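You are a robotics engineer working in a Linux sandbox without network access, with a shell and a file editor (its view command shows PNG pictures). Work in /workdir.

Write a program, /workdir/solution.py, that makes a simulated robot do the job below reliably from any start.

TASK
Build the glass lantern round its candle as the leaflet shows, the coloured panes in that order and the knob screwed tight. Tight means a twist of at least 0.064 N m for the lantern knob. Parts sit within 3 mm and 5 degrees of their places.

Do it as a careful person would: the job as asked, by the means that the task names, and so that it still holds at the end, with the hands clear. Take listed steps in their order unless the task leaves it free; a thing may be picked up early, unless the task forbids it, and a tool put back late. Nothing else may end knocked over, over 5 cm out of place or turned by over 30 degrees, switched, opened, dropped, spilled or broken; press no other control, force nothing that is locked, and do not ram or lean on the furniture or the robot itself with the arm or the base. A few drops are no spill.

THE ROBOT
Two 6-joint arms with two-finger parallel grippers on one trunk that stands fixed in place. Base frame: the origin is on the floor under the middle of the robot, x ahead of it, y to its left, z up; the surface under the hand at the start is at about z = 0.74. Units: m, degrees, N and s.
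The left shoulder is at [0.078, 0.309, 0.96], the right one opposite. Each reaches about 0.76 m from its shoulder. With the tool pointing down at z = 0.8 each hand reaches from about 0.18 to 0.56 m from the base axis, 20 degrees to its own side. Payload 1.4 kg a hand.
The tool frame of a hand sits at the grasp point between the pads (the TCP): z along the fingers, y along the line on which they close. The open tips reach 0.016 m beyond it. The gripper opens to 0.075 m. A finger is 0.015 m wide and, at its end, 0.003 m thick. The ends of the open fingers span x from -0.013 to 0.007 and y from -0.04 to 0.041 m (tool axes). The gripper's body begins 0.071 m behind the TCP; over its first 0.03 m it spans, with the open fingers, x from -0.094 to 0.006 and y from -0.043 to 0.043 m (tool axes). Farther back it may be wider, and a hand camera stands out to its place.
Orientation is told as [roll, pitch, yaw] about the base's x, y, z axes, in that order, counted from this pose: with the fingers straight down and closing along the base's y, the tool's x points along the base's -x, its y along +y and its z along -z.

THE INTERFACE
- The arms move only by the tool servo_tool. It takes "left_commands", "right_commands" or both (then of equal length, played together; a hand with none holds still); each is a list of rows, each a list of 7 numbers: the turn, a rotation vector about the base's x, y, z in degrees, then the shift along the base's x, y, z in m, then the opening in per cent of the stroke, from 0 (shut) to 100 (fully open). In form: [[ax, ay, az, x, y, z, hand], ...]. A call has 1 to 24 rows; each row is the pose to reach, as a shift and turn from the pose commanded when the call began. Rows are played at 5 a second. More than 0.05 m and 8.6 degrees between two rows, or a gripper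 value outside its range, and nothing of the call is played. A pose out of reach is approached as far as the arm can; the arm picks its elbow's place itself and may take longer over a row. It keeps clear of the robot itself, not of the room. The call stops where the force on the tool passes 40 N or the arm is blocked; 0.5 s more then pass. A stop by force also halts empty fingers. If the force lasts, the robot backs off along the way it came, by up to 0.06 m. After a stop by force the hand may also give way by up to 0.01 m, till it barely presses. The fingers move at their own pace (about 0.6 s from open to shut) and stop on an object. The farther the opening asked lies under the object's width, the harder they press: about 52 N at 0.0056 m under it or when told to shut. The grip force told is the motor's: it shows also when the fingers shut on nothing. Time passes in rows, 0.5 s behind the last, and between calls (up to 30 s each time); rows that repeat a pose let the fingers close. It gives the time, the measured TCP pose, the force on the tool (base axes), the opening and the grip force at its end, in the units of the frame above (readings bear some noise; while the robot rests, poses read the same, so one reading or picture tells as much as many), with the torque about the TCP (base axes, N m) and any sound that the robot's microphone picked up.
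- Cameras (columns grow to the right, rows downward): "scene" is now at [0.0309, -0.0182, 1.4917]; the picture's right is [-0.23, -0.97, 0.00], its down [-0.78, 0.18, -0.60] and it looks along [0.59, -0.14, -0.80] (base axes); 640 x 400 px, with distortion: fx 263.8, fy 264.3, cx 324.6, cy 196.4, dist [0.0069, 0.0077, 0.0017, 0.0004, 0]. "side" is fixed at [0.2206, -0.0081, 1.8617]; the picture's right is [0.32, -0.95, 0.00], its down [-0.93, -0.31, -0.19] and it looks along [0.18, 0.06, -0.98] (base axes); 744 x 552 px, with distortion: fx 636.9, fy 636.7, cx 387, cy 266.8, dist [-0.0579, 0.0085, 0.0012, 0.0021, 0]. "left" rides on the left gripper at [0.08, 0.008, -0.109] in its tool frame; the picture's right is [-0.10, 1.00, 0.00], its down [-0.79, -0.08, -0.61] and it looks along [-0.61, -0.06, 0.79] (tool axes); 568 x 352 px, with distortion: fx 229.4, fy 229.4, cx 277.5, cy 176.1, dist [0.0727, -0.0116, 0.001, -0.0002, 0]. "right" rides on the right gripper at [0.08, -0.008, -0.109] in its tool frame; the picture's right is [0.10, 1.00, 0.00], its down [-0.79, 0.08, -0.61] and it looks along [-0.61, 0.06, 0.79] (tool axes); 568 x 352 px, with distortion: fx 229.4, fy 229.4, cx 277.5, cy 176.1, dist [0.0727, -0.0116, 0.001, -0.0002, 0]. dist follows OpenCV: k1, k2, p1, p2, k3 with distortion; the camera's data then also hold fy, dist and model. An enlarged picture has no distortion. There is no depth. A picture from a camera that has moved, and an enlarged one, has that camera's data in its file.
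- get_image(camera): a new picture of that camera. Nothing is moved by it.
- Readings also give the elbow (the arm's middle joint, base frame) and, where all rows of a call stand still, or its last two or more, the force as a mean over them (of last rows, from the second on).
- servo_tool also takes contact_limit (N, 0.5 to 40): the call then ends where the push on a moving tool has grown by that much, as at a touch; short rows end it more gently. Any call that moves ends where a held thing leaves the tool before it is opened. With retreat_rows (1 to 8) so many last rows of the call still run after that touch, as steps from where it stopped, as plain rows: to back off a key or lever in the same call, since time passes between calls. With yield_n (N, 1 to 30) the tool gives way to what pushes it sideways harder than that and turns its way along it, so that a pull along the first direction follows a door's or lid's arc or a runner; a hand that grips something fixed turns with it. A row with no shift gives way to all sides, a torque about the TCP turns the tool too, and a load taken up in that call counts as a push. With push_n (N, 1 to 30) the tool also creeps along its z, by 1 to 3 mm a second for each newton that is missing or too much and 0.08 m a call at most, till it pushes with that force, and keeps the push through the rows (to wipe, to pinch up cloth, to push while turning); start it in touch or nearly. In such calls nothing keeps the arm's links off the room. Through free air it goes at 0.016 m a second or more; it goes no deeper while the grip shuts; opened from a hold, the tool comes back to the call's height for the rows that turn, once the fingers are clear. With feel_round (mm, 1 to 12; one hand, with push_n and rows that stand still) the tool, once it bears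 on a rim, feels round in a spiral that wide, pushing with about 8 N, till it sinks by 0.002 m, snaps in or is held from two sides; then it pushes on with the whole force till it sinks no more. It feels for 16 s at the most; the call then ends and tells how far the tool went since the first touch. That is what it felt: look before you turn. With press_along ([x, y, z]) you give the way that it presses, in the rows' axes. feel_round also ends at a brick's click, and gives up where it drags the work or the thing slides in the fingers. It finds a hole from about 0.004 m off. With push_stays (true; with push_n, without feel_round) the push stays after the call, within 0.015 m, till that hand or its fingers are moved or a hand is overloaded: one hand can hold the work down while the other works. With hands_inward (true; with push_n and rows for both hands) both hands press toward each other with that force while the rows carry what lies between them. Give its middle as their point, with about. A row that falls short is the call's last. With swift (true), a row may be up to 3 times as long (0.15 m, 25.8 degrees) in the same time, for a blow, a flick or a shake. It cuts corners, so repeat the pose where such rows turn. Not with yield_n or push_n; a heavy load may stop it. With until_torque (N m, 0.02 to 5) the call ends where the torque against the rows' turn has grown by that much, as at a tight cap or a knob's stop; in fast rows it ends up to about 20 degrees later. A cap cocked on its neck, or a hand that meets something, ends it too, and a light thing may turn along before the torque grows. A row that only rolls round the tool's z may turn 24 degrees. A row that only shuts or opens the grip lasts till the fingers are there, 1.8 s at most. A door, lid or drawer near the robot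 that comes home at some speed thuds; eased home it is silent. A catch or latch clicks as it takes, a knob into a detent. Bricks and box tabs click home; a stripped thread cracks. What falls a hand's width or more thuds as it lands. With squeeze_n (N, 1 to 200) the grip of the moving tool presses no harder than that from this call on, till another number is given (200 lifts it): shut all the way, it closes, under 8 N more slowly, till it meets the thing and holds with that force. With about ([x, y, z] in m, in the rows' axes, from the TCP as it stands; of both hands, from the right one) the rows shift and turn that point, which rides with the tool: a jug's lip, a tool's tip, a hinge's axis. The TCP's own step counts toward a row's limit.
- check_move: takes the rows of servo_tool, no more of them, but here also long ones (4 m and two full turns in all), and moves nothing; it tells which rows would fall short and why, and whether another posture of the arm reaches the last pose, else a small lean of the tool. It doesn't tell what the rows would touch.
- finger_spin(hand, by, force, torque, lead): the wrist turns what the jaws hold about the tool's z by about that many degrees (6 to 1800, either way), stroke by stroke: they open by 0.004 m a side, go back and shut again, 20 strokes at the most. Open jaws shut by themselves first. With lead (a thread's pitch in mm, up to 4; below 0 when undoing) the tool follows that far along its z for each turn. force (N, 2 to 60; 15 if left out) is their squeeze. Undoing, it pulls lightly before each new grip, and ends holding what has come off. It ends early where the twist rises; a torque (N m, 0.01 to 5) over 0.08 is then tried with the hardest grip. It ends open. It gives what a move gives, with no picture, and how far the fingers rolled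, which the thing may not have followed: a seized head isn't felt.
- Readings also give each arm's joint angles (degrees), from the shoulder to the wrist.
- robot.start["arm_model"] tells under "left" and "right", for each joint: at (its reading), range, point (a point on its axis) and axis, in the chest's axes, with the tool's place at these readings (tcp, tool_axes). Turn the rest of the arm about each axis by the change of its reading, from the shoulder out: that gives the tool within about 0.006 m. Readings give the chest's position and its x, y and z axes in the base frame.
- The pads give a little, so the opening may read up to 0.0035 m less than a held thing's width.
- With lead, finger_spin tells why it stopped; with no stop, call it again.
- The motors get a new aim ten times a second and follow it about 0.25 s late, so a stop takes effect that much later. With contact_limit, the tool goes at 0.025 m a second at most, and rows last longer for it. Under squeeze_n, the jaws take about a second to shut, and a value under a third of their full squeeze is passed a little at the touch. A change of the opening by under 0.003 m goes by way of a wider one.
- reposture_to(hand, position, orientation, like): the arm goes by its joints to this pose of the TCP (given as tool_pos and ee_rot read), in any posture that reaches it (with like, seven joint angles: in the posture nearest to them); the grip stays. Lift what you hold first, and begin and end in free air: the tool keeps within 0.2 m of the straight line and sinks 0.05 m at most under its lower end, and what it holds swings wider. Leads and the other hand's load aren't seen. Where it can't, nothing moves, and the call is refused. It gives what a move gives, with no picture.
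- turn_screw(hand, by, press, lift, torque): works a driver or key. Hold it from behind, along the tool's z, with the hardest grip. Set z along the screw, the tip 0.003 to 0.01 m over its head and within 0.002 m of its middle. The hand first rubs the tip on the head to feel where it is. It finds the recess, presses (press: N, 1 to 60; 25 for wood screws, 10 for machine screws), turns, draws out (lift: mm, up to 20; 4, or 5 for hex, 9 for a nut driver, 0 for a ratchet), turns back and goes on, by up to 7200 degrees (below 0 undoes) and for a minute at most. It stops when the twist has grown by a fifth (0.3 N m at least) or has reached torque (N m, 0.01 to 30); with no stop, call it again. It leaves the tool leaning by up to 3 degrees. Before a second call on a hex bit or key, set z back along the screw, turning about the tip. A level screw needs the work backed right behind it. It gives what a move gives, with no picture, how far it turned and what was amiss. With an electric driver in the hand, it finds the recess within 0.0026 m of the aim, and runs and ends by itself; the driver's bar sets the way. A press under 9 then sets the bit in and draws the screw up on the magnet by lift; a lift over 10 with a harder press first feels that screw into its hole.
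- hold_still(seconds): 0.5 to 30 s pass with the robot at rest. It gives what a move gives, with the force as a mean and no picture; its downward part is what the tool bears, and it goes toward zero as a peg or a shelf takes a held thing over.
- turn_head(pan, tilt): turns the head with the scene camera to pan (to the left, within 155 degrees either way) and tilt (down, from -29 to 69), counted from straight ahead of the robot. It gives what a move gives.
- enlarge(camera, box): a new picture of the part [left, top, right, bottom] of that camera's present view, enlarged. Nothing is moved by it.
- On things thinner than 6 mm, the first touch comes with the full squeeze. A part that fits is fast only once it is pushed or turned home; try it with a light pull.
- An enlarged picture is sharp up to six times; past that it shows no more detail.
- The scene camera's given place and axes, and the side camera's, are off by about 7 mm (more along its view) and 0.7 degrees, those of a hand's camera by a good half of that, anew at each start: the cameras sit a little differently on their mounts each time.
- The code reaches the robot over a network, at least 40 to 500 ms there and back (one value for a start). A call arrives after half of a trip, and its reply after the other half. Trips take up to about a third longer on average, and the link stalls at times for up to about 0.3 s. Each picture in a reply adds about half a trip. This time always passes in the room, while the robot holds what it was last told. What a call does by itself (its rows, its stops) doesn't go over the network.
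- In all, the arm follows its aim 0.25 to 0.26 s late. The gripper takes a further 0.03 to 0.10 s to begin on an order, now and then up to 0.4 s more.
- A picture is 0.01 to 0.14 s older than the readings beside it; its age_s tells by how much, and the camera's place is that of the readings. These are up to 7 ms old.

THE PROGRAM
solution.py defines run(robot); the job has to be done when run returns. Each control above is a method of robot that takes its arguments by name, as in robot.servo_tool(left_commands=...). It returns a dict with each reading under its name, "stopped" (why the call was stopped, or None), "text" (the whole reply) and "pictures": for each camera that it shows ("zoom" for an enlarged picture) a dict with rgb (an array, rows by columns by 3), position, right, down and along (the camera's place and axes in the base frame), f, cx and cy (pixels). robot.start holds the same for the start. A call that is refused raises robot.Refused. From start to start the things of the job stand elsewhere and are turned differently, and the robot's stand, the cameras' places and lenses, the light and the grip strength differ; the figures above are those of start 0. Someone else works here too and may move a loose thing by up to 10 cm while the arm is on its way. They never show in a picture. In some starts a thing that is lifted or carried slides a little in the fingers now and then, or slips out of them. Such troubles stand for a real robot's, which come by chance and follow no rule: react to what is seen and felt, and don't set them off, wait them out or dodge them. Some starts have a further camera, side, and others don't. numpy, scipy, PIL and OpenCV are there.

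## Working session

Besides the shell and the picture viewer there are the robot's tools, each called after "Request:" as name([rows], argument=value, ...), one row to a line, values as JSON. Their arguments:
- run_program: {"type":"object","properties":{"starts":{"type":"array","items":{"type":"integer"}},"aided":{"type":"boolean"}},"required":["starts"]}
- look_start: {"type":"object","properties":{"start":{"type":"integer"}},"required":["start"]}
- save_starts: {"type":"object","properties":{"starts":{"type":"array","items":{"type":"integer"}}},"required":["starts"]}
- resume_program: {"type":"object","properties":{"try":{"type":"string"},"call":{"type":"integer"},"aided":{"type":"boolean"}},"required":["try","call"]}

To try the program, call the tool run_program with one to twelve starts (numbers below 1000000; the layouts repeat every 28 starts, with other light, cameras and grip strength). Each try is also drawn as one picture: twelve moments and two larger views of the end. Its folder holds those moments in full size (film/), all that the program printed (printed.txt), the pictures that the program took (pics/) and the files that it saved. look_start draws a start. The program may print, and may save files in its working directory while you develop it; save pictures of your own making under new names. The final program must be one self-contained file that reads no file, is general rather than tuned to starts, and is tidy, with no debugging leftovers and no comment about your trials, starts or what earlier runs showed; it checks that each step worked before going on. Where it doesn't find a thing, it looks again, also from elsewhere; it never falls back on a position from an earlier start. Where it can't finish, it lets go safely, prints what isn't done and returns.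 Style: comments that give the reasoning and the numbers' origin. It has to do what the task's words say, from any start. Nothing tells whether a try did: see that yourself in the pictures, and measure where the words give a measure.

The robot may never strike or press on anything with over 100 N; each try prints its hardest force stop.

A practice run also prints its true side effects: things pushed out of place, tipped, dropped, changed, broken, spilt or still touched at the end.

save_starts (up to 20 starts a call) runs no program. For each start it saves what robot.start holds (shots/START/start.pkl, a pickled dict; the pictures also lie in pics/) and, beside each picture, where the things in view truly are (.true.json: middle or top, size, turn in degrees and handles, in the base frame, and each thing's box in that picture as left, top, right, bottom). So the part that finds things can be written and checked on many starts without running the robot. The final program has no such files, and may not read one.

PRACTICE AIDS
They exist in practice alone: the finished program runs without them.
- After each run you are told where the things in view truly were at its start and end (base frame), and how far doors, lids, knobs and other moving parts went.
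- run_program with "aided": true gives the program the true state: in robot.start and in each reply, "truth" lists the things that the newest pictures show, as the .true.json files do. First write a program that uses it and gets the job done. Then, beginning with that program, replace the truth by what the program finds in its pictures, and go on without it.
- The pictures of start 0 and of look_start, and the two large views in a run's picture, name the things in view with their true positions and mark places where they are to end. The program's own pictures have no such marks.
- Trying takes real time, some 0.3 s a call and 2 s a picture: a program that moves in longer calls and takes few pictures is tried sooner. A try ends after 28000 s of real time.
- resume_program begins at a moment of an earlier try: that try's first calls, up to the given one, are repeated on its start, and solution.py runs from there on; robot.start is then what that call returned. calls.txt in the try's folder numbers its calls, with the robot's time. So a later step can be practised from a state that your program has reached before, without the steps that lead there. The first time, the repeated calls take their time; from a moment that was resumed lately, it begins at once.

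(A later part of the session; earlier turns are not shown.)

```bash
cd /workdir; cat src/40_vision.py src/50_arm.py
```

```text
# ---------------------------------------------------------------- pictures

# Hue and its half range (degrees), least and most saturation, least brightness.
COLOURS = {"table": (217, 14, 0.2, 0.6, 60), "grey": (0, 181, 0, 0.2, 60),
           "pale": (0, 181, 0, 0.22, 150), "warm": (28, 38, 0.14, 1, 25),
           "wax": (35, 40, 0, 0.55, 80), "red": (355, 20, 0.45, 1, 25),
           "yellow": (42, 20, 0.4, 1, 40), "green": (130, 45, 0.4, 1, 20),
           "blue": (236, 18, 0.52, 1, 25)}
DIRECTIONS = 12    # edges are sorted into so many directions


class View:
    """An enlarged picture (these have no distortion), made ready for matching edges."""

    def __init__(self, picture):
        self.rgb = np.ascontiguousarray(picture["rgb"])
        self.f, self.centre = picture["f"], np.array([picture["cx"], picture["cy"]])
        self.size = np.array(self.rgb.shape[1::-1])
        values = self.rgb.astype(np.float32) + 8
        # Squaring undoes the camera's gamma, which would draw edges to their dark side.
        self.light = cv2.GaussianBlur(values ** 2, (0, 0), 0.8)
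        # The root does the opposite, so that edges in the shade are found too.
        soft = cv2.GaussianBlur(22 * np.sqrt(values), (0, 0), 1.1)
        gx, gy = cv2.Sobel(soft, cv2.CV_32F, 1, 0), cv2.Sobel(soft, cv2.CV_32F, 0, 1)
        channel = np.hypot(gx, gy).argmax(2)[..., None]
        gx, gy = (np.take_along_axis(g, channel, 2)[..., 0] for g in (gx, gy))
        self.grain = np.median(np.hypot(gx, gy))
        edges = cv2.Canny((4 * gx).astype(np.int16), (4 * gy).astype(np.int16),
                          32 + 6 * self.grain, 72 + 12 * self.grain, L2gradient=True) > 0
        rows, columns = np.nonzero(edges)
        angles = np.arctan2(gy[edges], gx[edges])
        self.gaps = np.full((DIRECTIONS, *edges.shape), 99, np.float32)
        for k in range(DIRECTIONS):
            blank = np.ones(edges.shape, np.uint8)
            blank[rows, columns] = np.abs(np.sin(angles - k * np.pi / DIRECTIONS)) > 0.3
            self.gaps[k, 1:-1, 1:-1] = cv2.distanceTransform(blank, cv2.DIST_L2, 3)[1:-1, 1:-1]

    def pixels(self, points):
        return self.centre + self.f * points[..., :2] / np.maximum(points[..., 2:], 0.01)

    def inside(self, pixels, margin=4):
        return ((pixels > margin) & (pixels < self.size - 1 - margin)).all(-1)

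    def index(self, pixels):
        whole = np.rint(pixels).clip(0, self.size - 1).astype(int)
        return whole[..., 1], whole[..., 0]

    def mask(self, colour):
        hue, half, least, most, bright = COLOURS[colour]
        h, s, v = cv2.split(cv2.cvtColor(cv2.GaussianBlur(self.rgb.astype(np.float32), (0, 0), 1),
                                         cv2.COLOR_RGB2HSV))
        return (np.abs((h - hue + 180) % 360 - 180) < half) & (s >= least) & (s <= most) & (v > bright)

    def across(self, points, tangents):
        """Pixels of points on edges, and the unit vectors across the edges there."""
        pixels = self.pixels(points)
        along = self.pixels(points + 0.1 * MM * tangents) - pixels
        return pixels, along[..., ::-1] * [-1, 1] / (norm(along, axis=-1, keepdims=True) + 1e-12)

    def match(self, pixels, normals, tolerance):
        """About the share of the points that have an edge of their direction so near."""
        k = np.rint(np.arctan2(normals[..., 1], normals[..., 0]) * DIRECTIONS / np.pi).astype(int)
        return (1 / (1 + (self.gaps[(k % DIRECTIONS, *self.index(pixels))] / tolerance) ** 2)).mean(-1)

    def snap(self, pixels, normals, reach):
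        """How far along each normal the best edge lies, and its contrast (0 if none)."""
        steps = np.arange(-reach - 1.5, reach + 1.6, 0.5)
        lines = pixels[:, None] + steps[:, None] * normals[:, None]
        aside = normals[:, None, ::-1] * [1.5, -1.5]
        profile = np.mean([cv2.remap(self.light, (lines + k * aside).astype(np.float32), None,
                                     cv2.INTER_CUBIC, borderMode=cv2.BORDER_REPLICATE)
                           for k in (-1, 0, 1)], 0)
        slope = norm(profile[:, 2:] - profile[:, :-2], axis=2)
        before, here, after, steps = slope[:, :-2], slope[:, 1:-1], slope[:, 2:], steps[2:-2]
        soft = 22 * np.abs(profile) ** 0.25
        contrast = norm(soft[:, 3:-1] - soft[:, 1:-3], axis=2)
        contrast *= (here >= before) & (here > after) & (contrast > 2 + 0.3 * self.grain)
        merit = contrast / (contrast + 8) * np.exp(-0.85 * (steps / reach) ** 2)
        best = np.arange(len(merit)), merit.argmax(1)
        peak = 0.25 * (after - before)[best] / np.maximum((2 * here - before - after)[best], 1e-6)
        return steps[best[1]] + peak.clip(-0.25, 0.25), contrast[best]


def edge_samples(shape, view, T, hidden=None, margin=4):
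    """Points on the edges that show with the shape at T in the camera's frame,
    some 6 pixels apart, with their tangents and the numbers of their edges."""
    eye = inv(T)[:3, 3]
    segments, numbers = shape.segments(eye)
    ends = view.pixels(apply(T, segments))
    counts = (norm(ends[:, 1] - ends[:, 0], axis=1) // 6).clip(1, 80).astype(int)
    which = np.repeat(np.arange(len(segments)), counts)
    share = np.concatenate([np.arange(1, n + 1) / (n + 1) for n in counts])
    along = segments[which, 1] - segments[which, 0]
    points = segments[which, 0] + share[:, None] * along
    # Of glass only the outline shows well: edges with none of it behind them either.
    tested = 2 * points - eye if shape.colour in PANES_FROM_ABOVE else points
    shown = view.inside(view.pixels(apply(T, points)), margin)
    shown &= ~shape.hides(eye, tested, -0.1 * MM)
    if hidden and shown.any():
        shown[shown] = ~hidden(apply(T, points[shown]))
    return points[shown], (along / norm(along, axis=1)[:, None])[shown], numbers[which][shown]


def search(view, T, samples, doubt, random):
    """The twist of the pose T, within its doubt, that lays the samples best on edges.
    Random poses are bred with a shrinking tolerance."""
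    points, tangents, numbers = samples
    # Short edges get more than their share: they alone fix a long thing lengthwise.
    shares = np.cumsum(np.bincount(numbers)[numbers] ** -0.5)
    some = np.searchsorted(shares, np.linspace(0, shares[-1], 160))
    points, seen = points[some], apply(T, points[some])
    pixels, normals = view.across(seen, tangents[some] @ T[:3, :3].T)
    root = np.linalg.cholesky(doubt)
    moves = (np.cross(root[:3].T[:, None], points) + root[3:].T[:, None]) @ T[:3, :3].T
    flow = (view.pixels(seen + moves / 100) - pixels).reshape(6, -1) * 100
    power, modes = np.linalg.eigh(flow @ flow.T / len(points))
    swing = np.sqrt(np.maximum(power, 1e-9))    # pixels per standard deviation of each mode
    moves = modes.T @ moves.reshape(6, -1)
    tolerance = max(1.5, swing.max() / 7)
    count = int(np.clip(30 * np.maximum(swing / tolerance, 1).prod(), 200, 3000))
    brood = np.r_[np.zeros((1, 6)), random.normal(0, 1.3, (count, 6))]
    while True:
        moved = view.pixels(seen + (brood @ moves).reshape(len(brood), -1, 3))
        merit = view.match(moved, normals, tolerance) - 0.004 * (brood ** 2).sum(1)
        best = brood[np.argsort(-merit)[:max(count // 80, 10)]]
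        if tolerance < 1.5:
            return root @ modes @ best[0]
        scatter = random.normal(size=(20 * len(best), 6)) * np.minimum(0.6 * tolerance / swing, 0.5)
        brood = np.r_[best, np.repeat(best, 20, 0) + scatter]
        tolerance *= 0.75


Fit = namedtuple("Fit", "pose information quality pixels good")


def fit(shape, view, expected, doubt, hidden, random):
    """The shape's likeliest pose in the camera's frame; None if too little of it is in view.
    The quality is the share of the samples that end on an edge."""
    samples = edge_samples(shape, view, expected, hidden, -20)
    if len(samples[0]) < 15:
        return None
    T = expected @ from_twist(search(view, expected, samples, doubt, random))
    prior = inv(doubt)
    for reach in (5, 4, 3, 2.5, 2.5):
        points, tangents, numbers = edge_samples(shape, view, T, hidden)
        if len(points) < 15:
            return None
        seen = apply(T, points)
        pixels, normals = view.across(seen, tangents @ T[:3, :3].T)
        offsets, contrast = view.snap(pixels, normals, reach)
        scale = view.f / seen[:, 2]
        slope = np.c_[normals, -(normals * seen[:, :2]).sum(1) / seen[:, 2]] * scale[:, None] @ T[:3, :3]
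        J = np.c_[np.cross(points, slope), slope]
        # Each sample has 0.3 px of noise. All of an edge share a further 0.15 px, and
        # 0.1 mm because the real edge is rounded, so a long edge counts little more.
        shared = np.hypot(0.15, 0.1 * MM * scale)
        trust = contrast / (contrast + 6) / (0.3 ** 2 + np.bincount(numbers)[numbers] * shared ** 2)
        misses, pull = offsets, prior @ to_twist(inv(expected) @ T)
        for _ in range(3):
            weights = trust / (1 + (misses / (0.25 * reach + shared)) ** 2) ** 2
            information = J.T @ (J * weights[:, None])
            step = np.linalg.solve(information + prior, J.T @ (weights * offsets) - pull)
            misses = offsets - J @ step
        T = T @ from_twist(step)
    good = (contrast > 0) & (np.abs(misses) < 0.6 + 2.5 * shared)
    return Fit(T, information, good.mean(), view.pixels(apply(T, points)), good)


def sweep(shape, view, camera, rest, wanted, on_table):
    """Poses on the table, best first, at which the shape (lying as rest says)
    covers wanted pixels and its edges fall on the picture's."""
    step = max(4 * MM, shape.radius / 14)    # 4 degrees move its rim by as much
    spots = np.mgrid[0.1:1.0:step, -0.65:0.65:step].reshape(2, -1).T
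    spots = np.c_[spots, np.full(len(spots), TABLE)][on_table(spots) > 0]
    into_view = inv(camera)
    centres = apply(into_view, spots + UP * apply(rest, shape.middle)[2])
    near = cv2.dilate(wanted.astype(np.uint8), np.ones((25, 25))) > 0
    spots = spots[near[view.index(view.pixels(centres))] & view.inside(view.pixels(centres))]
    if not len(spots):
        return []
    # Turns are counted from the line of sight, so that the same edges show at every spot.
    bearing = np.arctan2(*(spots - camera[:3, 3]).T[1::-1])
    frames = np.tile(np.eye(4), (len(spots), 1, 1))
    frames[:, :3, :3], frames[:, :3, 3] = Rotation.from_rotvec(np.outer(bearing, UP)).as_matrix(), spots
    probes = shape.hull[np.linspace(0, len(shape.hull) - 1, 16).astype(int)] * 0.75 + shape.middle * 0.25
    merits, poses = [], []
    for yaw in shape.yaws if abs(rest[2, 2]) > 0.9 else np.arange(0, 360, 4) * DEG:
        T = into_view @ frames @ placed(0, 0, 0, yaw) @ rest
        filled = wanted[view.index(view.pixels(carried(T, probes)))].mean(1)
        T, filled = T[filled > 0.5], filled[filled > 0.5]
        if len(T):
            points, tangents, _ = edge_samples(shape, view, T[len(T) // 2], margin=-999)
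            some = np.linspace(0, len(points) - 1, 70).astype(int)
            pixels, normals = view.across(carried(T, points[some]),
                                          tangents[some] @ np.swapaxes(T[:, :3, :3], 1, 2))
            merit = view.match(pixels, normals, 0.8 * step * view.f / T[:, 2:3, 3]) * (1 + filled)
            best = np.argsort(-merit)[:200]
            merits.append(merit[best])
            poses.append(camera @ T[best])
    found = []
    for T in np.concatenate(poses)[np.argsort(-np.concatenate(merits))[:300]] if poses else []:
        if all(norm(T[:3, 3] - other[:3, 3]) > 3 * step for other in found):
            found.append(T)
    return found[:3]


# ---------------------------------------------------------------- an arm

class Trouble(Exception):
    """A step did not go as meant."""


# Properties of this kind of arm, from comparing commands, readings and pictures.
PLAY = 0.165 * DEG                                    # the first joint's gear play, each way
STIFFNESS = np.array([80, 80, 80, 10, 10, 10])        # N m per radian
LAG = np.array([0.3, 0.8, 0.55, 0.45, 0.25, 0.15]) * DEG       # by friction, after a slow move
SCATTER = np.array([0.05, 0.15, 0.15, 0.1, 0.09, 0.1]) * DEG   # of where a joint comes to rest
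SAG = np.array([0, 0.75, 1.2, 1.8, 3.5, 0]) * DEG     # of the links, per metre of the hand's lever
WANDER = np.array([0.07, 0.04, 0.04, 0.06, 0.06, 0.06]) * DEG  # what all that leaves unexplained
# Moves that surely get past friction and play: upward, and of the joints that don't pitch.
HOP = 25 * MM
SWING = np.array([0.8, 0, 0, 0, 1.2, 1.2]) * DEG


def eased(length):
    """Shares of a way of so many full rows, starting softly and dying away:
    soft joints ring after a sudden stop and then stick anywhere."""
    for count in range(3, 999):
        rows = np.arange(count)
        steps = np.minimum(1, np.minimum(0.4 * 2.0 ** rows, 0.03 * 2.4 ** rows[::-1]))
        if steps.sum() >= length:
            return np.cumsum(steps) / steps.sum()


def resampled(path, marks, wanted):
    return np.stack([np.interp(wanted, marks, column) for column in np.transpose(path)], -1)


class Arm:
    """Postures and poses here are the true ones as far as they are known;
    only motors and command are in the robot's own terms."""

    def __init__(self, robot, belief, hand):
        self.robot, self.hand = robot, hand
        self.motors = self.command = read_joints(robot.start, hand)
        self.lag = LAG.copy()
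        self.forget_spot()
        self.slack = 0.0
        self.opening = self.width = STROKE
        self.load = None
        self.root = Frame(belief, None, pose(p=shoulder(hand)), spread((0.4, 0.8, 0.1), (11, 6, 6)))
        self.zero = Unknown(belief, np.zeros(6), np.array([0.6, 0.6, 0.6, 3, 3, 3]) * DEG)
        self.sag = Unknown(belief, SAG, 0.7 * SAG)
        self.wander = Unknown(belief, np.zeros(6), WANDER)
        self.mount = inv(forward(hand, self.motors)) @ camera_pose(robot.start["pictures"][hand])
        self.camera = Frame(belief, self, self.mount, spread(0.35, 3))

    def forget_spot(self):
        """What makes up for friction is learnt anew at each spot."""
        self.trim = np.zeros(6)    # added to the commands of plain moves
        self.lead = np.zeros(6)    # the same for landings
        self.landings = np.zeros(6)
        self.pitch = None

    def error(self, q):
        """How far the links stand from the motors, and the levers of the hand's weight."""
        lever = levers(self.hand, q, np.array([-44, 0, -96]) * MM)    # about where that weight acts
        return self.zero.value + self.wander.value + self.sag.value * lever, lever

    @property
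    def joints(self):
        return self.motors + self.error(self.motors + self.zero.value)[0] + self.slack * np.eye(6)[0]

    @property
    def stand(self):
        return self.root.value @ pose(p=-shoulder(self.hand))

    @property
    def pose(self):
        return self.frames(self.joints)[-1]

    def frames(self, q):
        return [self.stand @ F for F in link_frames(self.hand, q)]

    def posture(self, T):
        return inverse(self.hand, inv(self.stand) @ T)

    def room(self, q):
        return joint_room(q - self.zero.value)

    def screws(self):
        """How the tool moves in the room with each joint."""
        return np.array([adjoint(F)[:, k] for F, k in zip(self.frames(self.joints), JOINT_AXES)]).T

    def sensitivity(self):
        J, screws = self.root.sensitivity(), self.screws()
        J[:, self.zero.slot] = J[:, self.wander.slot] = screws
        J[:, self.sag.slot] = screws * self.error(self.joints)[1]
        return J

    def note(self, motors):
        """Takes in a new reading. The first link stays behind until its play is used up."""
        moved = motors - self.motors
        self.slack = np.clip(self.slack - moved[0], -PLAY, PLAY)
        self.motors = motors
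        keep = np.exp(-norm(moved) / (25 * DEG) - min(abs(moved[0]) / DEG, 0.5))
        self.wander.reset(self.wander.value * keep, WANDER, keep)

    def play(self, commands, **options):
        """Plays joint commands as rows. None may be out of range: that would cut the call short."""
        commands = np.clip(commands, JOINT_MIN + DEG, JOINT_MAX - DEG)
        for some in np.split(commands, range(24, len(commands), 24)):
            start = forward(self.hand, self.command)
            rows = [np.r_[turn_vector(T[:3, :3] @ start[:3, :3].T) / DEG,
                          T[:3, 3] - start[:3, 3], 100 * self.opening / STROKE].tolist()
                    for T in forward(self.hand, some)]
            self.reply = self.robot.servo_tool(**{self.hand + "_commands": rows}, **options)
            self.command, self.width = some[-1], self.reply[self.hand + "_width"]
            self.note(read_joints(self.reply, self.hand))
            if self.reply["stopped"] or "out of reach" in self.reply["text"]:
                self.command = self.motors
                raise Trouble(f"the {self.hand} arm {self.reply['stopped'] or 'fell short'}")
            if self.load and not self.holds(self.load):
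                raise Trouble(f"the {self.load.name} has left the fingers")

    def rows(self, path, pace):
        """The path cut into rows; pace is the most that the tool goes in one."""
        path = resampled(path, np.arange(len(path)), np.arange(16 * len(path) - 15) / 16)
        T = forward(self.hand, path)
        # A row of 30 mm is paired with one of 7 degrees, which is inside the robot's limits.
        turns = norm(np.diff(T[:, :3, :3], axis=0), axis=(1, 2)) / np.sqrt(2) * 30 * MM / (7 * DEG)
        marks = np.r_[0, np.cumsum(np.maximum(norm(np.diff(T[:, :3, 3], axis=0), axis=1), turns))]
        return resampled(path, marks, eased(marks[-1] / pace) * marks[-1])

    def drive(self, path, pace):
        self.play(self.rows([self.command, *path], pace))

    def order(self, postures):
        """The command that would bring the arm to a posture if there were no friction."""
        if np.any(self.room(postures) < -2.9 * DEG):
            raise Trouble(f"out of the {self.hand} arm's reach")
        command = postures - self.error(postures)[0]
        if self.load:
            centre = apply(self.load.value, self.load.shape.middle)
            command -= self.load.weight * levers(self.hand, postures, centre) / STIFFNESS
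        return command

    def follow(self, path, pace=30 * MM):
        self.drive(self.order(np.array(path)) + self.trim, pace)

    def learn(self, posture, share):
        """Makes up in later commands for a share of what the last one fell short of the posture."""
        self.trim += share * (posture - self.joints).clip(-2 * DEG, 2 * DEG)

    def line(self, start, end):
        """Postures that take the tool straight from one pose to another."""
        twist = to_twist(inv(start) @ end)
        count = int(max(norm(twist[3:]) / (6 * MM), norm(twist[:3]) / (3 * DEG))) + 2
        return self.posture(np.array([start @ from_twist(twist * s) for s in np.linspace(0, 1, count)]))

    def glide(self, T, pace=10 * MM):
        self.follow(self.line(self.pose, T)[1:], pace)

    def pursue(self, T, pace=5 * MM):
        """Like glide, but it keeps the strain that is on the joints, so each call that falls short pushes harder."""
        self.drive(self.command + self.order(self.line(self.pose, T)[1:]) - self.order(self.joints), pace)

    def miss(self, goal, point, slack):
        """How far point, a pose that rides with the tool, is from goal in units
        of slack, and how far it goes with each joint."""
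        here = inv(self.pose @ point)
        return to_twist(here @ goal) / slack, adjoint(here) @ self.screws() / slack[:, None]

    def descent(self, point):
        """Turns of the pitching joints per metre that point sinks straight down. The tool
        pitches a little with it, so that none of the three is slow enough to stick. That
        pitch is kept for the spot, since the lag changes sides with a joint's direction."""
        J = jacobian(self.hand, self.joints, point[:3, 3])[3:, 1:4]
        outward = turn(UP * self.joints[0])[:, 0]
        pitches = np.linspace(-2, 2, 17)
        ways = np.linalg.solve([outward @ J, J[2], np.ones(3)], [0 * pitches, 0 * pitches - 1, pitches]).T
        if self.pitch is None:
            briskness = (np.abs(ways) * HOP / LAG[1:4]).min(1).clip(0, 3.5)
            self.pitch = np.argmax(briskness - 0.1 * np.abs(pitches))
        return np.r_[0, ways[self.pitch], 0, 0]

    def land(self, goal, point, slack):
        """Hops up and comes down with point on goal. Sticking joints make no small steps, but
        the same way down repeats to some 0.5 mm. Joints 1, 5 and 6 swing back and forth at the
        top if that gains more than their scatter loses; else friction holds them still."""
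        miss, J = self.miss(goal, point, slack)
        choices = []
        for moving in product((0, 1), [1], [1], [1], (0, 1), (0, 1)):
            step = np.linalg.lstsq(J * moving, miss, rcond=None)[0]
            choices.append((norm(miss - J @ step) ** 2 + norm(J * moving * SCATTER) ** 2, moving, step))
        _, moving, step = min(choices)
        end, swing, down = self.joints + step, SWING * moving, HOP * self.descent(point)
        self.lead = np.where(self.landings, self.lead, self.lag * np.sign(down + SWING))
        order = np.where(moving, self.order(end) + self.lead, self.command)
        rows = [*self.rows([self.command, order - down - swing], 15 * MM)]
        if swing.any():
            rows += [order - down - share * swing for share in (0.6, 0.25, 0.08, 0)]
        # The last rows let it creep to a halt before it is read.
        self.play([*rows, *self.rows([order - down, order], 4 * MM), order, order])
        if moving[0]:
            self.slack = -PLAY
        self.landings += moving
        self.lead += moving / self.landings.clip(1.3, 3) * (end - self.joints).clip(-DEG, DEG)
        self.lag += 0.1 * ((self.lead * np.sign(down + SWING)).clip(0, 2 * LAG) - self.lag) * moving

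    def dip(self, depth, point):
        self.drive([self.command + depth * self.descent(point)], 4 * MM)

    def grip(self, opening, **options):
        self.opening = min(opening, STROKE)
        self.play([self.command], **options)

    def holds(self, part):
        """The pads give, so the opening reads up to 3.5 mm under the width."""
        return max(part.width - 4.5 * MM, 1 * MM) < self.width < part.width + 2 * MM
```

```bash
cd /workdir; cat src/60_scene.py src/70_kit.py
```

```text
# ---------------------------------------------------------------- the scene

class Thing(Frame):
    def __init__(self, belief, name, shape, sockets=()):
        super().__init__(belief, None, np.eye(4), np.zeros(6))
        self.name, self.shape = name, shape
        self.known = False
        count = shape.symmetry or 24
        self.turns = np.array([placed(0, 0, 0, 2 * np.pi * k / count) for k in range(count)])
        self.sockets = np.reshape(sockets, (-1, 3)) * MM    # where other parts enter it

    @property
    def hull(self):
        return apply(self.pose, self.shape.hull)

    def unsettle(self, degrees, mm):
        """Allows that it has turned and slid on its level so much."""
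        root = adjoint(pose(self.pose[:3, :3].T)) * spread((0, 0, degrees), (mm, mm, 0))
        self.loosen(root @ root.T)

    def likest(self, T, other):
        """Of the poses that look like T, the one nearest to the other."""
        return max(T @ self.turns, key=lambda turned: (turned * other)[:3, :3].sum())

    def jolt(self):
        """Covariance of what a slide in the fingers or a nudge may do to its pose."""
        if isinstance(self.parent, Arm):
            root = adjoint(inv(self.value) @ pose(p=PAD)) * spread((1, 4, 1), (3, 0.7, 3))
            return root @ root.T + np.diag(spread(0, (0, 0, 8)) ** 2)
        return np.diag((spread(2, 3) if self.parent else spread((0, 0, 4), (5, 5, 0))) ** 2)


def shortest_way(start, goal, scale, clearance, margin, random):
    """A few straight legs from start to goal, or None. scale turns the coordinates into
    metres. The way keeps margin clear, except where it leaves and nears its two ends."""
    ends = np.array([start, goal])
    at_ends = clearance(ends) - 2 * MM

    def spare(points):
        away = norm((points[:, None] - ends) * scale, axis=2)
        return clearance(points) - np.minimum(margin, (at_ends + 0.08 * away).min(1))

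    def free(a, b):
        return spare(np.linspace(a, b, int(norm((b - a) * scale) / (10 * MM)) + 2)).min() >= 0

    if free(start, goal):
        return ends
    count = 500
    nodes = start + random.uniform(-0.1, 1.1, (count, 1)).clip(0, 1) * (goal - start)
    nodes += random.normal(size=nodes.shape) * random.uniform(0.005, 0.12, (count, 1)) / scale
    nodes = np.r_[ends, nodes[spare(nodes) > 3 * MM][:120]]
    lengths = norm((nodes[:, None] - nodes) * scale, axis=2) + 0.03    # a corner costs 3 cm
    checked = set()
    for _ in range(700):
        before = dijkstra(lengths, indices=1, return_predecessors=True)[1]
        if before[0] < 0:
            break
        way = [0]
        while way[-1] != 1:
            way.append(before[way[-1]])
        for leg in zip(way, way[1:]):
            if leg not in checked and not free(*nodes[list(leg)]):
                lengths[leg] = lengths[leg[::-1]] = np.inf
                break
            checked.add(leg)
        else:
            return nodes[way]
    return None


class Scene:
    """The robot and the things round it: seeing them, and moving clear of them."""

    SEEN = 0.5    # a fit of the right thing has 0.6 to 0.95 of its samples on edges
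    JOINT_SCALE = np.array([0.5, 0.4, 0.35, 0.25, 0.2, 0.12])    # metres moved per radian

    def __init__(self, robot):
        self.robot, self.belief = robot, Belief()
        self.random = np.random.default_rng(0)
        self.lenses = robot.start["pictures"]
        self.arms = {hand: Arm(robot, self.belief, hand) for hand in SIDE}
        self.cameras = {hand: arm.camera for hand, arm in self.arms.items()}
        self.cameras["scene"] = Frame(self.belief, None, camera_pose(self.lenses["scene"]),
                                      spread(0.7, (7, 7, 10)))
        self.deck = block_shape(320, 900, 160)    # the shelf that the arms stand on
        self.leaflet = Thing(self.belief, "leaflet", leaflet_shape())

    @property
    def things(self):
        return [thing for thing in self.belief.unknowns if isinstance(thing, Thing) and thing.known]

    def other(self, arm):
        return self.arms["left" if arm.hand == "right" else "right"]

    # ------------------------------------------------------------ seeing

    def blinds(self, but=None, without=None):
        """A function that tells which points in the room are hidden from an eye."""
        solids = [(thing.shape, inv(thing.pose), 0.7 * MM) for thing in self.things
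                  if thing is not but and thing.shape.colour not in PANES_FROM_ABOVE]
        arms = [arm for arm in self.arms.values() if arm is not without]
        solids += [(finger_shape(arm.width), inv(arm.pose), 1.5 * MM) for arm in arms]
        balls = np.concatenate([link_balls(arm.frames(arm.joints)) for arm in arms])

        def hidden(eye, points):
            rays, centres = points - eye, balls[:, :3] - eye
            nearest = (rays @ centres.T / (rays ** 2).sum(1)[:, None]).clip(0, 1)
            through = norm(nearest[..., None] * rays[:, None] - centres, axis=2) < balls[:, 3]
            result = (through & (norm(centres, axis=1) > 30 * MM)).any(1)    # not its own housing
            for shape, into, grow in solids:
                result |= shape.hides(apply(into, eye), apply(into, points), grow)
            return result

        return hidden

    def picture(self, camera, focus, border=5 * MM):
        """An enlarged picture of the points in focus; None if they are out of view."""
        lens, points = self.lenses[camera], apply(inv(self.cameras[camera].pose), focus)
        points = points[points[:, 2] > 0.5 * norm(points, axis=1)]
        if not len(points):
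            return None
        size = np.array(lens["rgb"].shape[1::-1])
        flat = points[:, :2] / points[:, 2:]
        bulge = 1 + lens.get("dist", [0])[0] * (flat ** 2).sum(1, keepdims=True)
        pixels = flat * bulge * lens["f"] + [lens["cx"], lens["cy"]]
        scale = lens["f"] / points[:, 2].mean()
        low, high = np.clip([pixels.min(0) - border * scale, pixels.max(0) + border * scale], 0, size)
        if (high - low).min() < 4:
            return None
        # At most six times, and at most 4 pixels a millimetre: beyond, edges look rounded.
        half = size / 2 * np.clip(max(*(high - low + 4) / size, scale * MM / 4), 1 / 6, 1)
        middle = np.clip((low + high) / 2, half, size - half)
        box = np.rint(np.r_[middle - half, middle + half]).astype(int).tolist()
        picture = self.robot.enlarge(camera=camera, box=box)["pictures"]["zoom"]
        if camera in self.arms:    # the arm creeps a little after its reply; this is newer
            arm = self.arms[camera]
            arm.note(inverse(camera, camera_pose(picture) @ inv(arm.mount)))
        return View(picture)

    def try_fit(self, camera, view, thing, extra=0):
        frame, hidden = self.cameras[camera], self.blinds(thing)
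        T = frame.pose
        return fit(thing.shape, view, inv(T) @ thing.pose, thing.doubt(frame) + extra,
                   lambda points: hidden(T[:3, 3], apply(T, points)), self.random)

    def look(self, camera, things, focus=None):
        """Measures the things in one picture. Returns for each True, False
        (it isn't where it should be) or None (that place doesn't show)."""
        frame = self.cameras[camera]
        doubt = np.sqrt(np.trace(things[0].doubt(frame)[3:, 3:]))
        focus = np.concatenate([thing.hull for thing in things]) if focus is None else focus
        view = self.picture(camera, focus, 5 * MM + 1.5 * doubt)
        verdicts = []
        for thing in things:
            result = view and self.try_fit(camera, view, thing)
            if result and result.quality < 0.96:
                # It may have moved since it was last seen. That is believed if it
                # mends a good share of the samples that found no edge.
                moved = self.try_fit(camera, view, thing, thing.jolt())
                gain = min(0.08, 0.35 * (1 - result.quality)) + 4 / len(result.good)
                if moved and moved.quality > max(0.7, result.quality + gain):
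                    thing.loosen(thing.jolt())
                    result = moved
            seen = result and bool(result.quality > self.SEEN)
            verdicts.append(seen if seen or (result and len(result.good) > 40) else None)
            if verdicts[-1]:
                thing.observe(frame, result.pose, result.information)
        return verdicts

    def overview(self):
        """Finds the blue table and the leaflet on it."""
        whole = self.picture("scene", block_shape(800, 1100, 270).hull + [0.55, 0, TABLE])
        blue = cv2.morphologyEx(whole.mask("table").astype(np.uint8), cv2.MORPH_OPEN, np.ones((3, 3)))
        contours = cv2.findContours(blue, cv2.RETR_EXTERNAL, cv2.CHAIN_APPROX_SIMPLE)[0]
        if not contours:
            raise Trouble("no table in sight")
        largest = max(map(cv2.contourArea, contours))    # what stands on it may cut it in pieces
        pixels = np.concatenate([c[:, 0] for c in contours if cv2.contourArea(c) > 0.03 * largest])
        head = self.cameras["scene"].pose
        rays = np.c_[(pixels - whole.centre) / whole.f, np.ones(len(pixels))] @ head[:3, :3].T
        outline = head[:3, 3] + rays * (TABLE - head[2, 3]) / rays[:, 2:]
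        self.table = cv2.boxPoints(cv2.minAreaRect(outline[:, :2].astype(np.float32)))
        # The leaflet is only kept clear of, so a rough place will do.
        for T in sweep(self.leaflet.shape, whole, head, np.eye(4), whole.mask("pale"), self.on_table)[:1]:
            self.leaflet.value, self.leaflet.known = T, True

    def on_table(self, points):
        """How far inside the table's rim the points are."""
        sides = np.roll(self.table, -1, 0) - self.table
        inward = sides[:, ::-1] * [-1, 1] / norm(sides, axis=1)[:, None]
        return ((points[..., None, :2] - self.table) * inward).sum(-1).min(-1)

    def find(self, thing, camera, rests=(np.eye(4),)):
        """Searches the whole table for a thing, which may lie in any of the ways in rests."""
        before, thing.known, thing.parent = thing.pose, False, None
        view = self.picture(camera, np.c_[np.linspace(self.table, np.roll(self.table, 2, 0), 9).reshape(-1, 2),
                                          np.full(36, TABLE)], 20 * MM)
        if view is None:
            return False
        T = self.cameras[camera].pose
        wanted = view.mask(thing.shape.colour).astype(np.uint8)
        for known in self.things:
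            if known.parent is not thing:
                outline = view.pixels(apply(inv(T), known.hull)).astype(np.int32)
                cv2.fillConvexPoly(wanted, cv2.convexHull(outline), 0)
        for rest in rests:
            for candidate in sweep(thing.shape, view, T, rest, wanted, self.on_table):
                thing.reset(thing.likest(candidate, before), spread(0.05, 0.1))
                thing.unsettle(3, max(3, thing.shape.radius / 14 / MM))
                if self.look(camera, [thing])[0]:
                    thing.known = True
                    return True
        thing.value = before
        return False

    # ------------------------------------------------------------ moving

    def clearance(self, arm, postures, opening, load=None, alone=False):
        """For each posture, the least gap between the arm, or the points of a load (in the
        tool's frame), and anything else; alone, as if the other arm were out of the way."""
        frames = arm.frames(postures)
        body = link_balls(frames) + [0, 0, 0, 5 * MM]
        balls = [body, carried(frames[-1], finger_balls(opening))]
        if load is not None:
            balls.append(carried(frames[-1], np.c_[load, np.zeros(len(load))]))
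        balls = np.concatenate(balls, 1)
        gaps = balls[..., 2] - TABLE
        solids = [(thing.shape, thing.pose) for thing in self.things if thing is not arm.load]
        for shape, T in solids + [(self.deck, placed(0, 0, TABLE))]:
            near = norm(balls[..., :3] - apply(T, shape.middle), axis=-1) < shape.radius + balls[..., 3] + 0.06
            if near.any():
                gaps[near] = np.minimum(gaps[near], shape.distance(apply(inv(T), balls[near][:, :3])))
        if not alone:
            other = self.other(arm)
            frames = other.frames(other.joints)
            theirs = np.r_[link_balls(frames), carried(frames[-1], finger_balls(other.width)[::3])]
            apart = norm(balls[:, ::2, None, :3] - theirs[:, :3], axis=-1) - theirs[:, 3]
            # 25 mm more between the arms, or the robot's own guard would stop the move.
            gaps[:, ::2] = np.minimum(gaps[:, ::2], apart.min(-1) - 25 * MM)
        # A joint's end counts like an obstacle, at 4 mm a degree.
        return np.fmin((gaps - balls[..., 3]).min(1), (arm.room(postures) / DEG + 3) * 4 * MM)

    def travel(self, arm, posture):
        arm.order(posture)
        load = arm.load and apply(arm.load.value, arm.load.shape.hull)
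        opening = max(arm.width, arm.opening)
        for margin in np.array([25, 20, 15, 10, 6, 6]) * MM:
            way = shortest_way(arm.joints, posture, self.JOINT_SCALE,
                               lambda q: self.clearance(arm, q, opening, load), margin, self.random)
            if way is not None:
                arm.forget_spot()
                arm.follow(way[1:])
                arm.learn(posture, 0.7)
                return
        raise Trouble(f"no clear way for the {arm.hand} arm")

    def park(self, arm):
        """Folds the arm out to its own side, where it hides nothing from the head."""
        posture = np.array([60 * SIDE[arm.hand], -15, 10, -25, 0, 0]) * DEG
        if norm(arm.joints - posture) > 10 * DEG:
            self.travel(arm, posture)

    def viewpoints(self, arm, focus, margin):
        """Clear postures in which the hand's camera has the point before it, past
        the fingertips, and where the camera then is."""
        postures = self.random.uniform([-45, -30, -45, -110, -50, -70], [45, 60, 60, -10, 50, 70],
                                       (20000, 6)) * DEG
        postures[:, 0] += np.arctan2(*(focus - shoulder(arm.hand))[1::-1])
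        cameras = arm.frames(postures)[-1] @ arm.camera.value
        x, y, z = np.einsum("nij,ni->jn", cameras[:, :3, :3], focus - cameras[:, :3, 3])
        fitting = np.flatnonzero((np.abs(z - 0.27) < 0.1) & (np.abs(x) < 0.4 * z)
                                 & (np.abs(y + 0.42 * z) < 0.12 * z))[:200]
        fitting = fitting[self.clearance(arm, postures[fitting], STROKE) > margin]
        return postures[fitting], cameras[fitting, :3, 3]

    def watch(self, arm, points, doubts, slack):
        """Puts a hand where its camera tells most about the points. doubts are their
        covariances, and slack takes an error into units of what is allowed."""
        hidden = self.blinds(without=arm)
        postures, eyes = self.viewpoints(arm, points.mean(0), 30 * MM)
        merits = []
        for posture, eye in zip(postures, eyes):
            rays = (points - eye) / norm(points - eye, axis=1)[:, None]
            # A picture places a point to about 0.2 mm across the line of sight.
            told = (np.eye(3) - rays[:, None] * rays[..., None]) / (0.2 * MM) ** 2
            gain = (doubts - inv(inv(doubts) + told))[~hidden(eye, points - 15 * MM * rays)].sum(0)
            merits.append(np.trace(slack @ gain @ slack.T) / (1 + 0.05 * norm(posture - arm.joints))
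                          / (1 + norm(points.mean(0) - eye)))
        for k in np.argsort(merits)[:-4:-1]:
            with suppress(Trouble):    # there may be no way to the best one
                if merits[k]:
                    self.travel(arm, postures[k])
                    return True
        return False

    def calibrate(self, arm, thing):
        """Looks at one thing from postures as unlike as can be, which tells the joints' errors apart."""
        used = []
        for margin in (60 * MM, 35 * MM, 35 * MM):
            postures, _ = self.viewpoints(arm, thing.hull.mean(0), margin)
            if len(postures):
                unlike = norm(postures[:, None] - used, axis=2).min(1) if used else -norm(postures[:, 4:], axis=1)
                used.append(postures[unlike.argmax()])
                self.travel(arm, used[-1])
                self.look(arm.hand, [thing])


# ---------------------------------------------------------------- the kit

IN_SLOT = spread((2, 0.2, 0.5), (1, 0.5, 0.3))    # how loosely a pane stands in its holder


class Part(Thing):
    """A thing that the hands move. Sizes go in as mm.

    width    between the fingers
    weight   in N, from how far the arm sags under it
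    spots    where the pads may go, the best first
    marks    where it enters its sockets (x, y), and depth how far
    slack    how far it may be off and still enter: turns in degrees, shifts
    short    how high over its seat it is let go, because the fingers get no lower
    """

    def __init__(self, belief, name, shape, width, weight, spots, depth=0, slack=(2, (0.9, 0.9, 2)),
                 marks=((0, 0),), sockets=(), short=0):
        super().__init__(belief, name, shape, sockets)
        self.width, self.opening, self.weight = width * MM, (width + 18) * MM, weight
        self.marks, self.depth, self.short = at_height(marks, 0), depth * MM, short * MM
        self.slack = spread(*slack) * [1, 1, 1 if shape.symmetry else 10, 1, 1, 1]
        choices = np.array([(*spot, tilt) for spot in spots for tilt in range(0, 81, 5)]) * [MM, MM, MM, DEG]
        self.grips = np.array([pose(turn([0, -tilt, 0]) @ TOOL_DOWN, spot) @ pose(p=-PAD)
                               for *spot, tilt in choices])
        # At a tilt of 15 degrees the hand's camera sees most; a low grip outlasts a slide.
        self.merits = 1 - np.abs(choices - [*choices[0, :3], 15 * DEG]) @ [2, 0, 12, 0.15]
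        self.home = None                # the parent and the pose that it was taken from
        self.host = self.seat = None    # the thing that it goes into, and its pose there
        self.seated = False

    @property
    def held(self):
        return isinstance(self.parent, Arm)

    @property
    def target(self):
        return self.host.pose @ self.seat

    def rests(self):
        """The ways in which it can be picked off the table: standing, or fallen on its side."""
        lying = pose(turn([0, 90 * DEG, 0]), (-self.shape.middle[2], 0, self.width / 2))
        return [np.eye(4)] * (self.shape.symmetry == 0 or self.width > 25 * MM) + [lying]


class Kit(Scene):
    """The lantern's parts, and finding them."""

    def __init__(self, robot):
        super().__init__(robot)
        belief, corners = self.belief, rectangle(PITCH)
        self.post_holder = Thing(belief, "post holder", block_shape(210, 52, 24),
                                 [(x, 0, 24) for x in (-81, -27, 27, 81)])
        self.pane_holder = Thing(belief, "pane holder", block_shape(170, 120, 28),
                                 [(x, y, 28) for y in (-47, 47) for x in (-60, -20, 20, 60)])
        # The base is taken by the wall between its recess and one of its sides.
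        self.base = Part(belief, "base", base_shape(), 51.5, 1, [(0, 50, 24), (0, -50, 24)],
                         sockets=[(x, y, BASE_TOP) for x, y in [(0, 0), *corners]])
        self.cup = Part(belief, "cup", cup_shape(), 47, 0.6, [(0, 0, 24)], 16, sockets=[(0, 0, 32)], short=6)
        self.candle = Part(belief, "candle", candle_shape(), 38, 0.7, [(0, 0, 48)], 27.5, (2, (1.3, 1.3, 2)))
        grooves = [(x, y, POST_TOP) for x, y in ((8, 0), (0, 8), (-8, 0), (0, -8))]
        self.posts = [Part(belief, f"post {k + 1}", post_shape(), 20, 0.4, [(0, 0, 112)], TENON,
                           (1.5, (0.9, 0.9, 2)), sockets=grooves + [(0, 0, POST_TOP + 10)]) for k in range(4)]
        self.panes = [Part(belief, colour + " pane", pane_shape(colour), PANE[1], 0.9,
                           [(0, 0, 95), (20, 0, 103), (30, 0, 108), (20, 0, 114)], 125,
                           ((1.2, 0.8, 0.5), (0.7, 0.5, 2)), [(-47, 0), (47, 0)])
                      for colour in ("blue", "green", "yellow", "red")]
        self.roof = Part(belief, "roof", roof_shape(), 33, 3, [(0, 0, 55)], 10, ((1, 1, 0.7), (1, 1, 2)),
                         corners, [(0, 0, STUD_TOP)])
        self.knob = Part(belief, "knob", knob_shape(), 28, 0.7, [(0, 0, 16)], STUD_TOP - CHIMNEY_TOP,
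                         (2, (0.7, 0.7, 2)))
        for part in self.parts:
            part.host = self.base
        for part, z in ((self.cup, 10), (self.candle, 14.5), (self.roof, 151), (self.knob, 151 + CHIMNEY_TOP)):
            part.seat = placed(0, 0, z * MM)

    @property
    def parts(self):
        """In the leaflet's order."""
        return [self.cup, self.candle, *self.posts, *self.panes, self.roof, self.knob]

    def search(self, thing, rests=(np.eye(4),)):
        """Finds a thing with the head, else with each hand from over the table."""
        if self.find(thing, "scene", rests):
            return
        for arm, x in product(self.arms.values(), (0.5, 0.35)):
            focus = np.array([x, self.table[:, 1].mean() + 0.15 * SIDE[arm.hand], TABLE + 0.1])
            postures, eyes = self.viewpoints(arm, focus, 60 * MM)
            if len(postures) and not arm.load:
                self.travel(arm, postures[eyes[:, 2].argmax()])
                found = self.find(thing, arm.hand, rests)
                self.park(arm)
                if found:
                    return
        raise Trouble(f"the {thing.name} is not to be seen")

    def review(self):
        """Checks that what stands loose on the table is still in its place. Returns what isn't."""
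        loose = [thing for thing in (self.base, self.pane_holder, self.post_holder, *self.parts)
                 if thing.parent is None]
        known = [thing for thing in loose if thing.known]
        for thing, seen in zip(known, self.look("scene", known)):
            thing.known = seen or self.look("scene", [thing])[0] is not False
        return [thing for thing in loose if not thing.known]

    def survey(self):
        """Finds everything, the large things first, so that they aren't taken for small ones."""
        for arm in self.arms.values():
            self.park(arm)
        self.overview()
        for thing in (self.roof, self.base, self.pane_holder, self.post_holder):
            self.search(thing)
        for k, (post, pane) in enumerate(zip(self.posts, self.panes)):
            post.parent, pane.parent = self.post_holder, self.pane_holder
            post.reset(placed(post.parent.sockets[k, 0], 0, 9 * MM), spread((0.3, 0.3, 2), 0.5))
            pane.reset(placed(pane.parent.sockets[k, 0], 0, 8 * MM, 90 * DEG), IN_SLOT)
            post.known = pane.known = True
        for thing in (self.candle, self.cup, self.knob):
            self.search(thing)
        self.read_colours()
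        for arm in self.arms.values():
            self.calibrate(arm, self.base)
            self.park(arm)

    def read_colours(self):
        """Gives each pane the slot whose upper part shows most of its colour."""
        self.look("scene", self.panes)
        view = self.picture("scene", np.concatenate([pane.hull for pane in self.panes]))
        face = np.mgrid[-45:46:5, 0:1, 70:120:5].reshape(3, -1).T * MM
        slots = [view.index(view.pixels(apply(inv(self.cameras["scene"].pose) @ pane.pose, face)))
                 for pane in self.panes]
        votes = np.array([[view.mask(pane.shape.colour)[slot].mean() for slot in slots] for pane in self.panes])
        order = max(permutations(range(4)), key=lambda order: votes[range(4), order].sum())
        for pane, T in zip(self.panes, [self.panes[k].value for k in order]):
            pane.reset(T, IN_SLOT)
```

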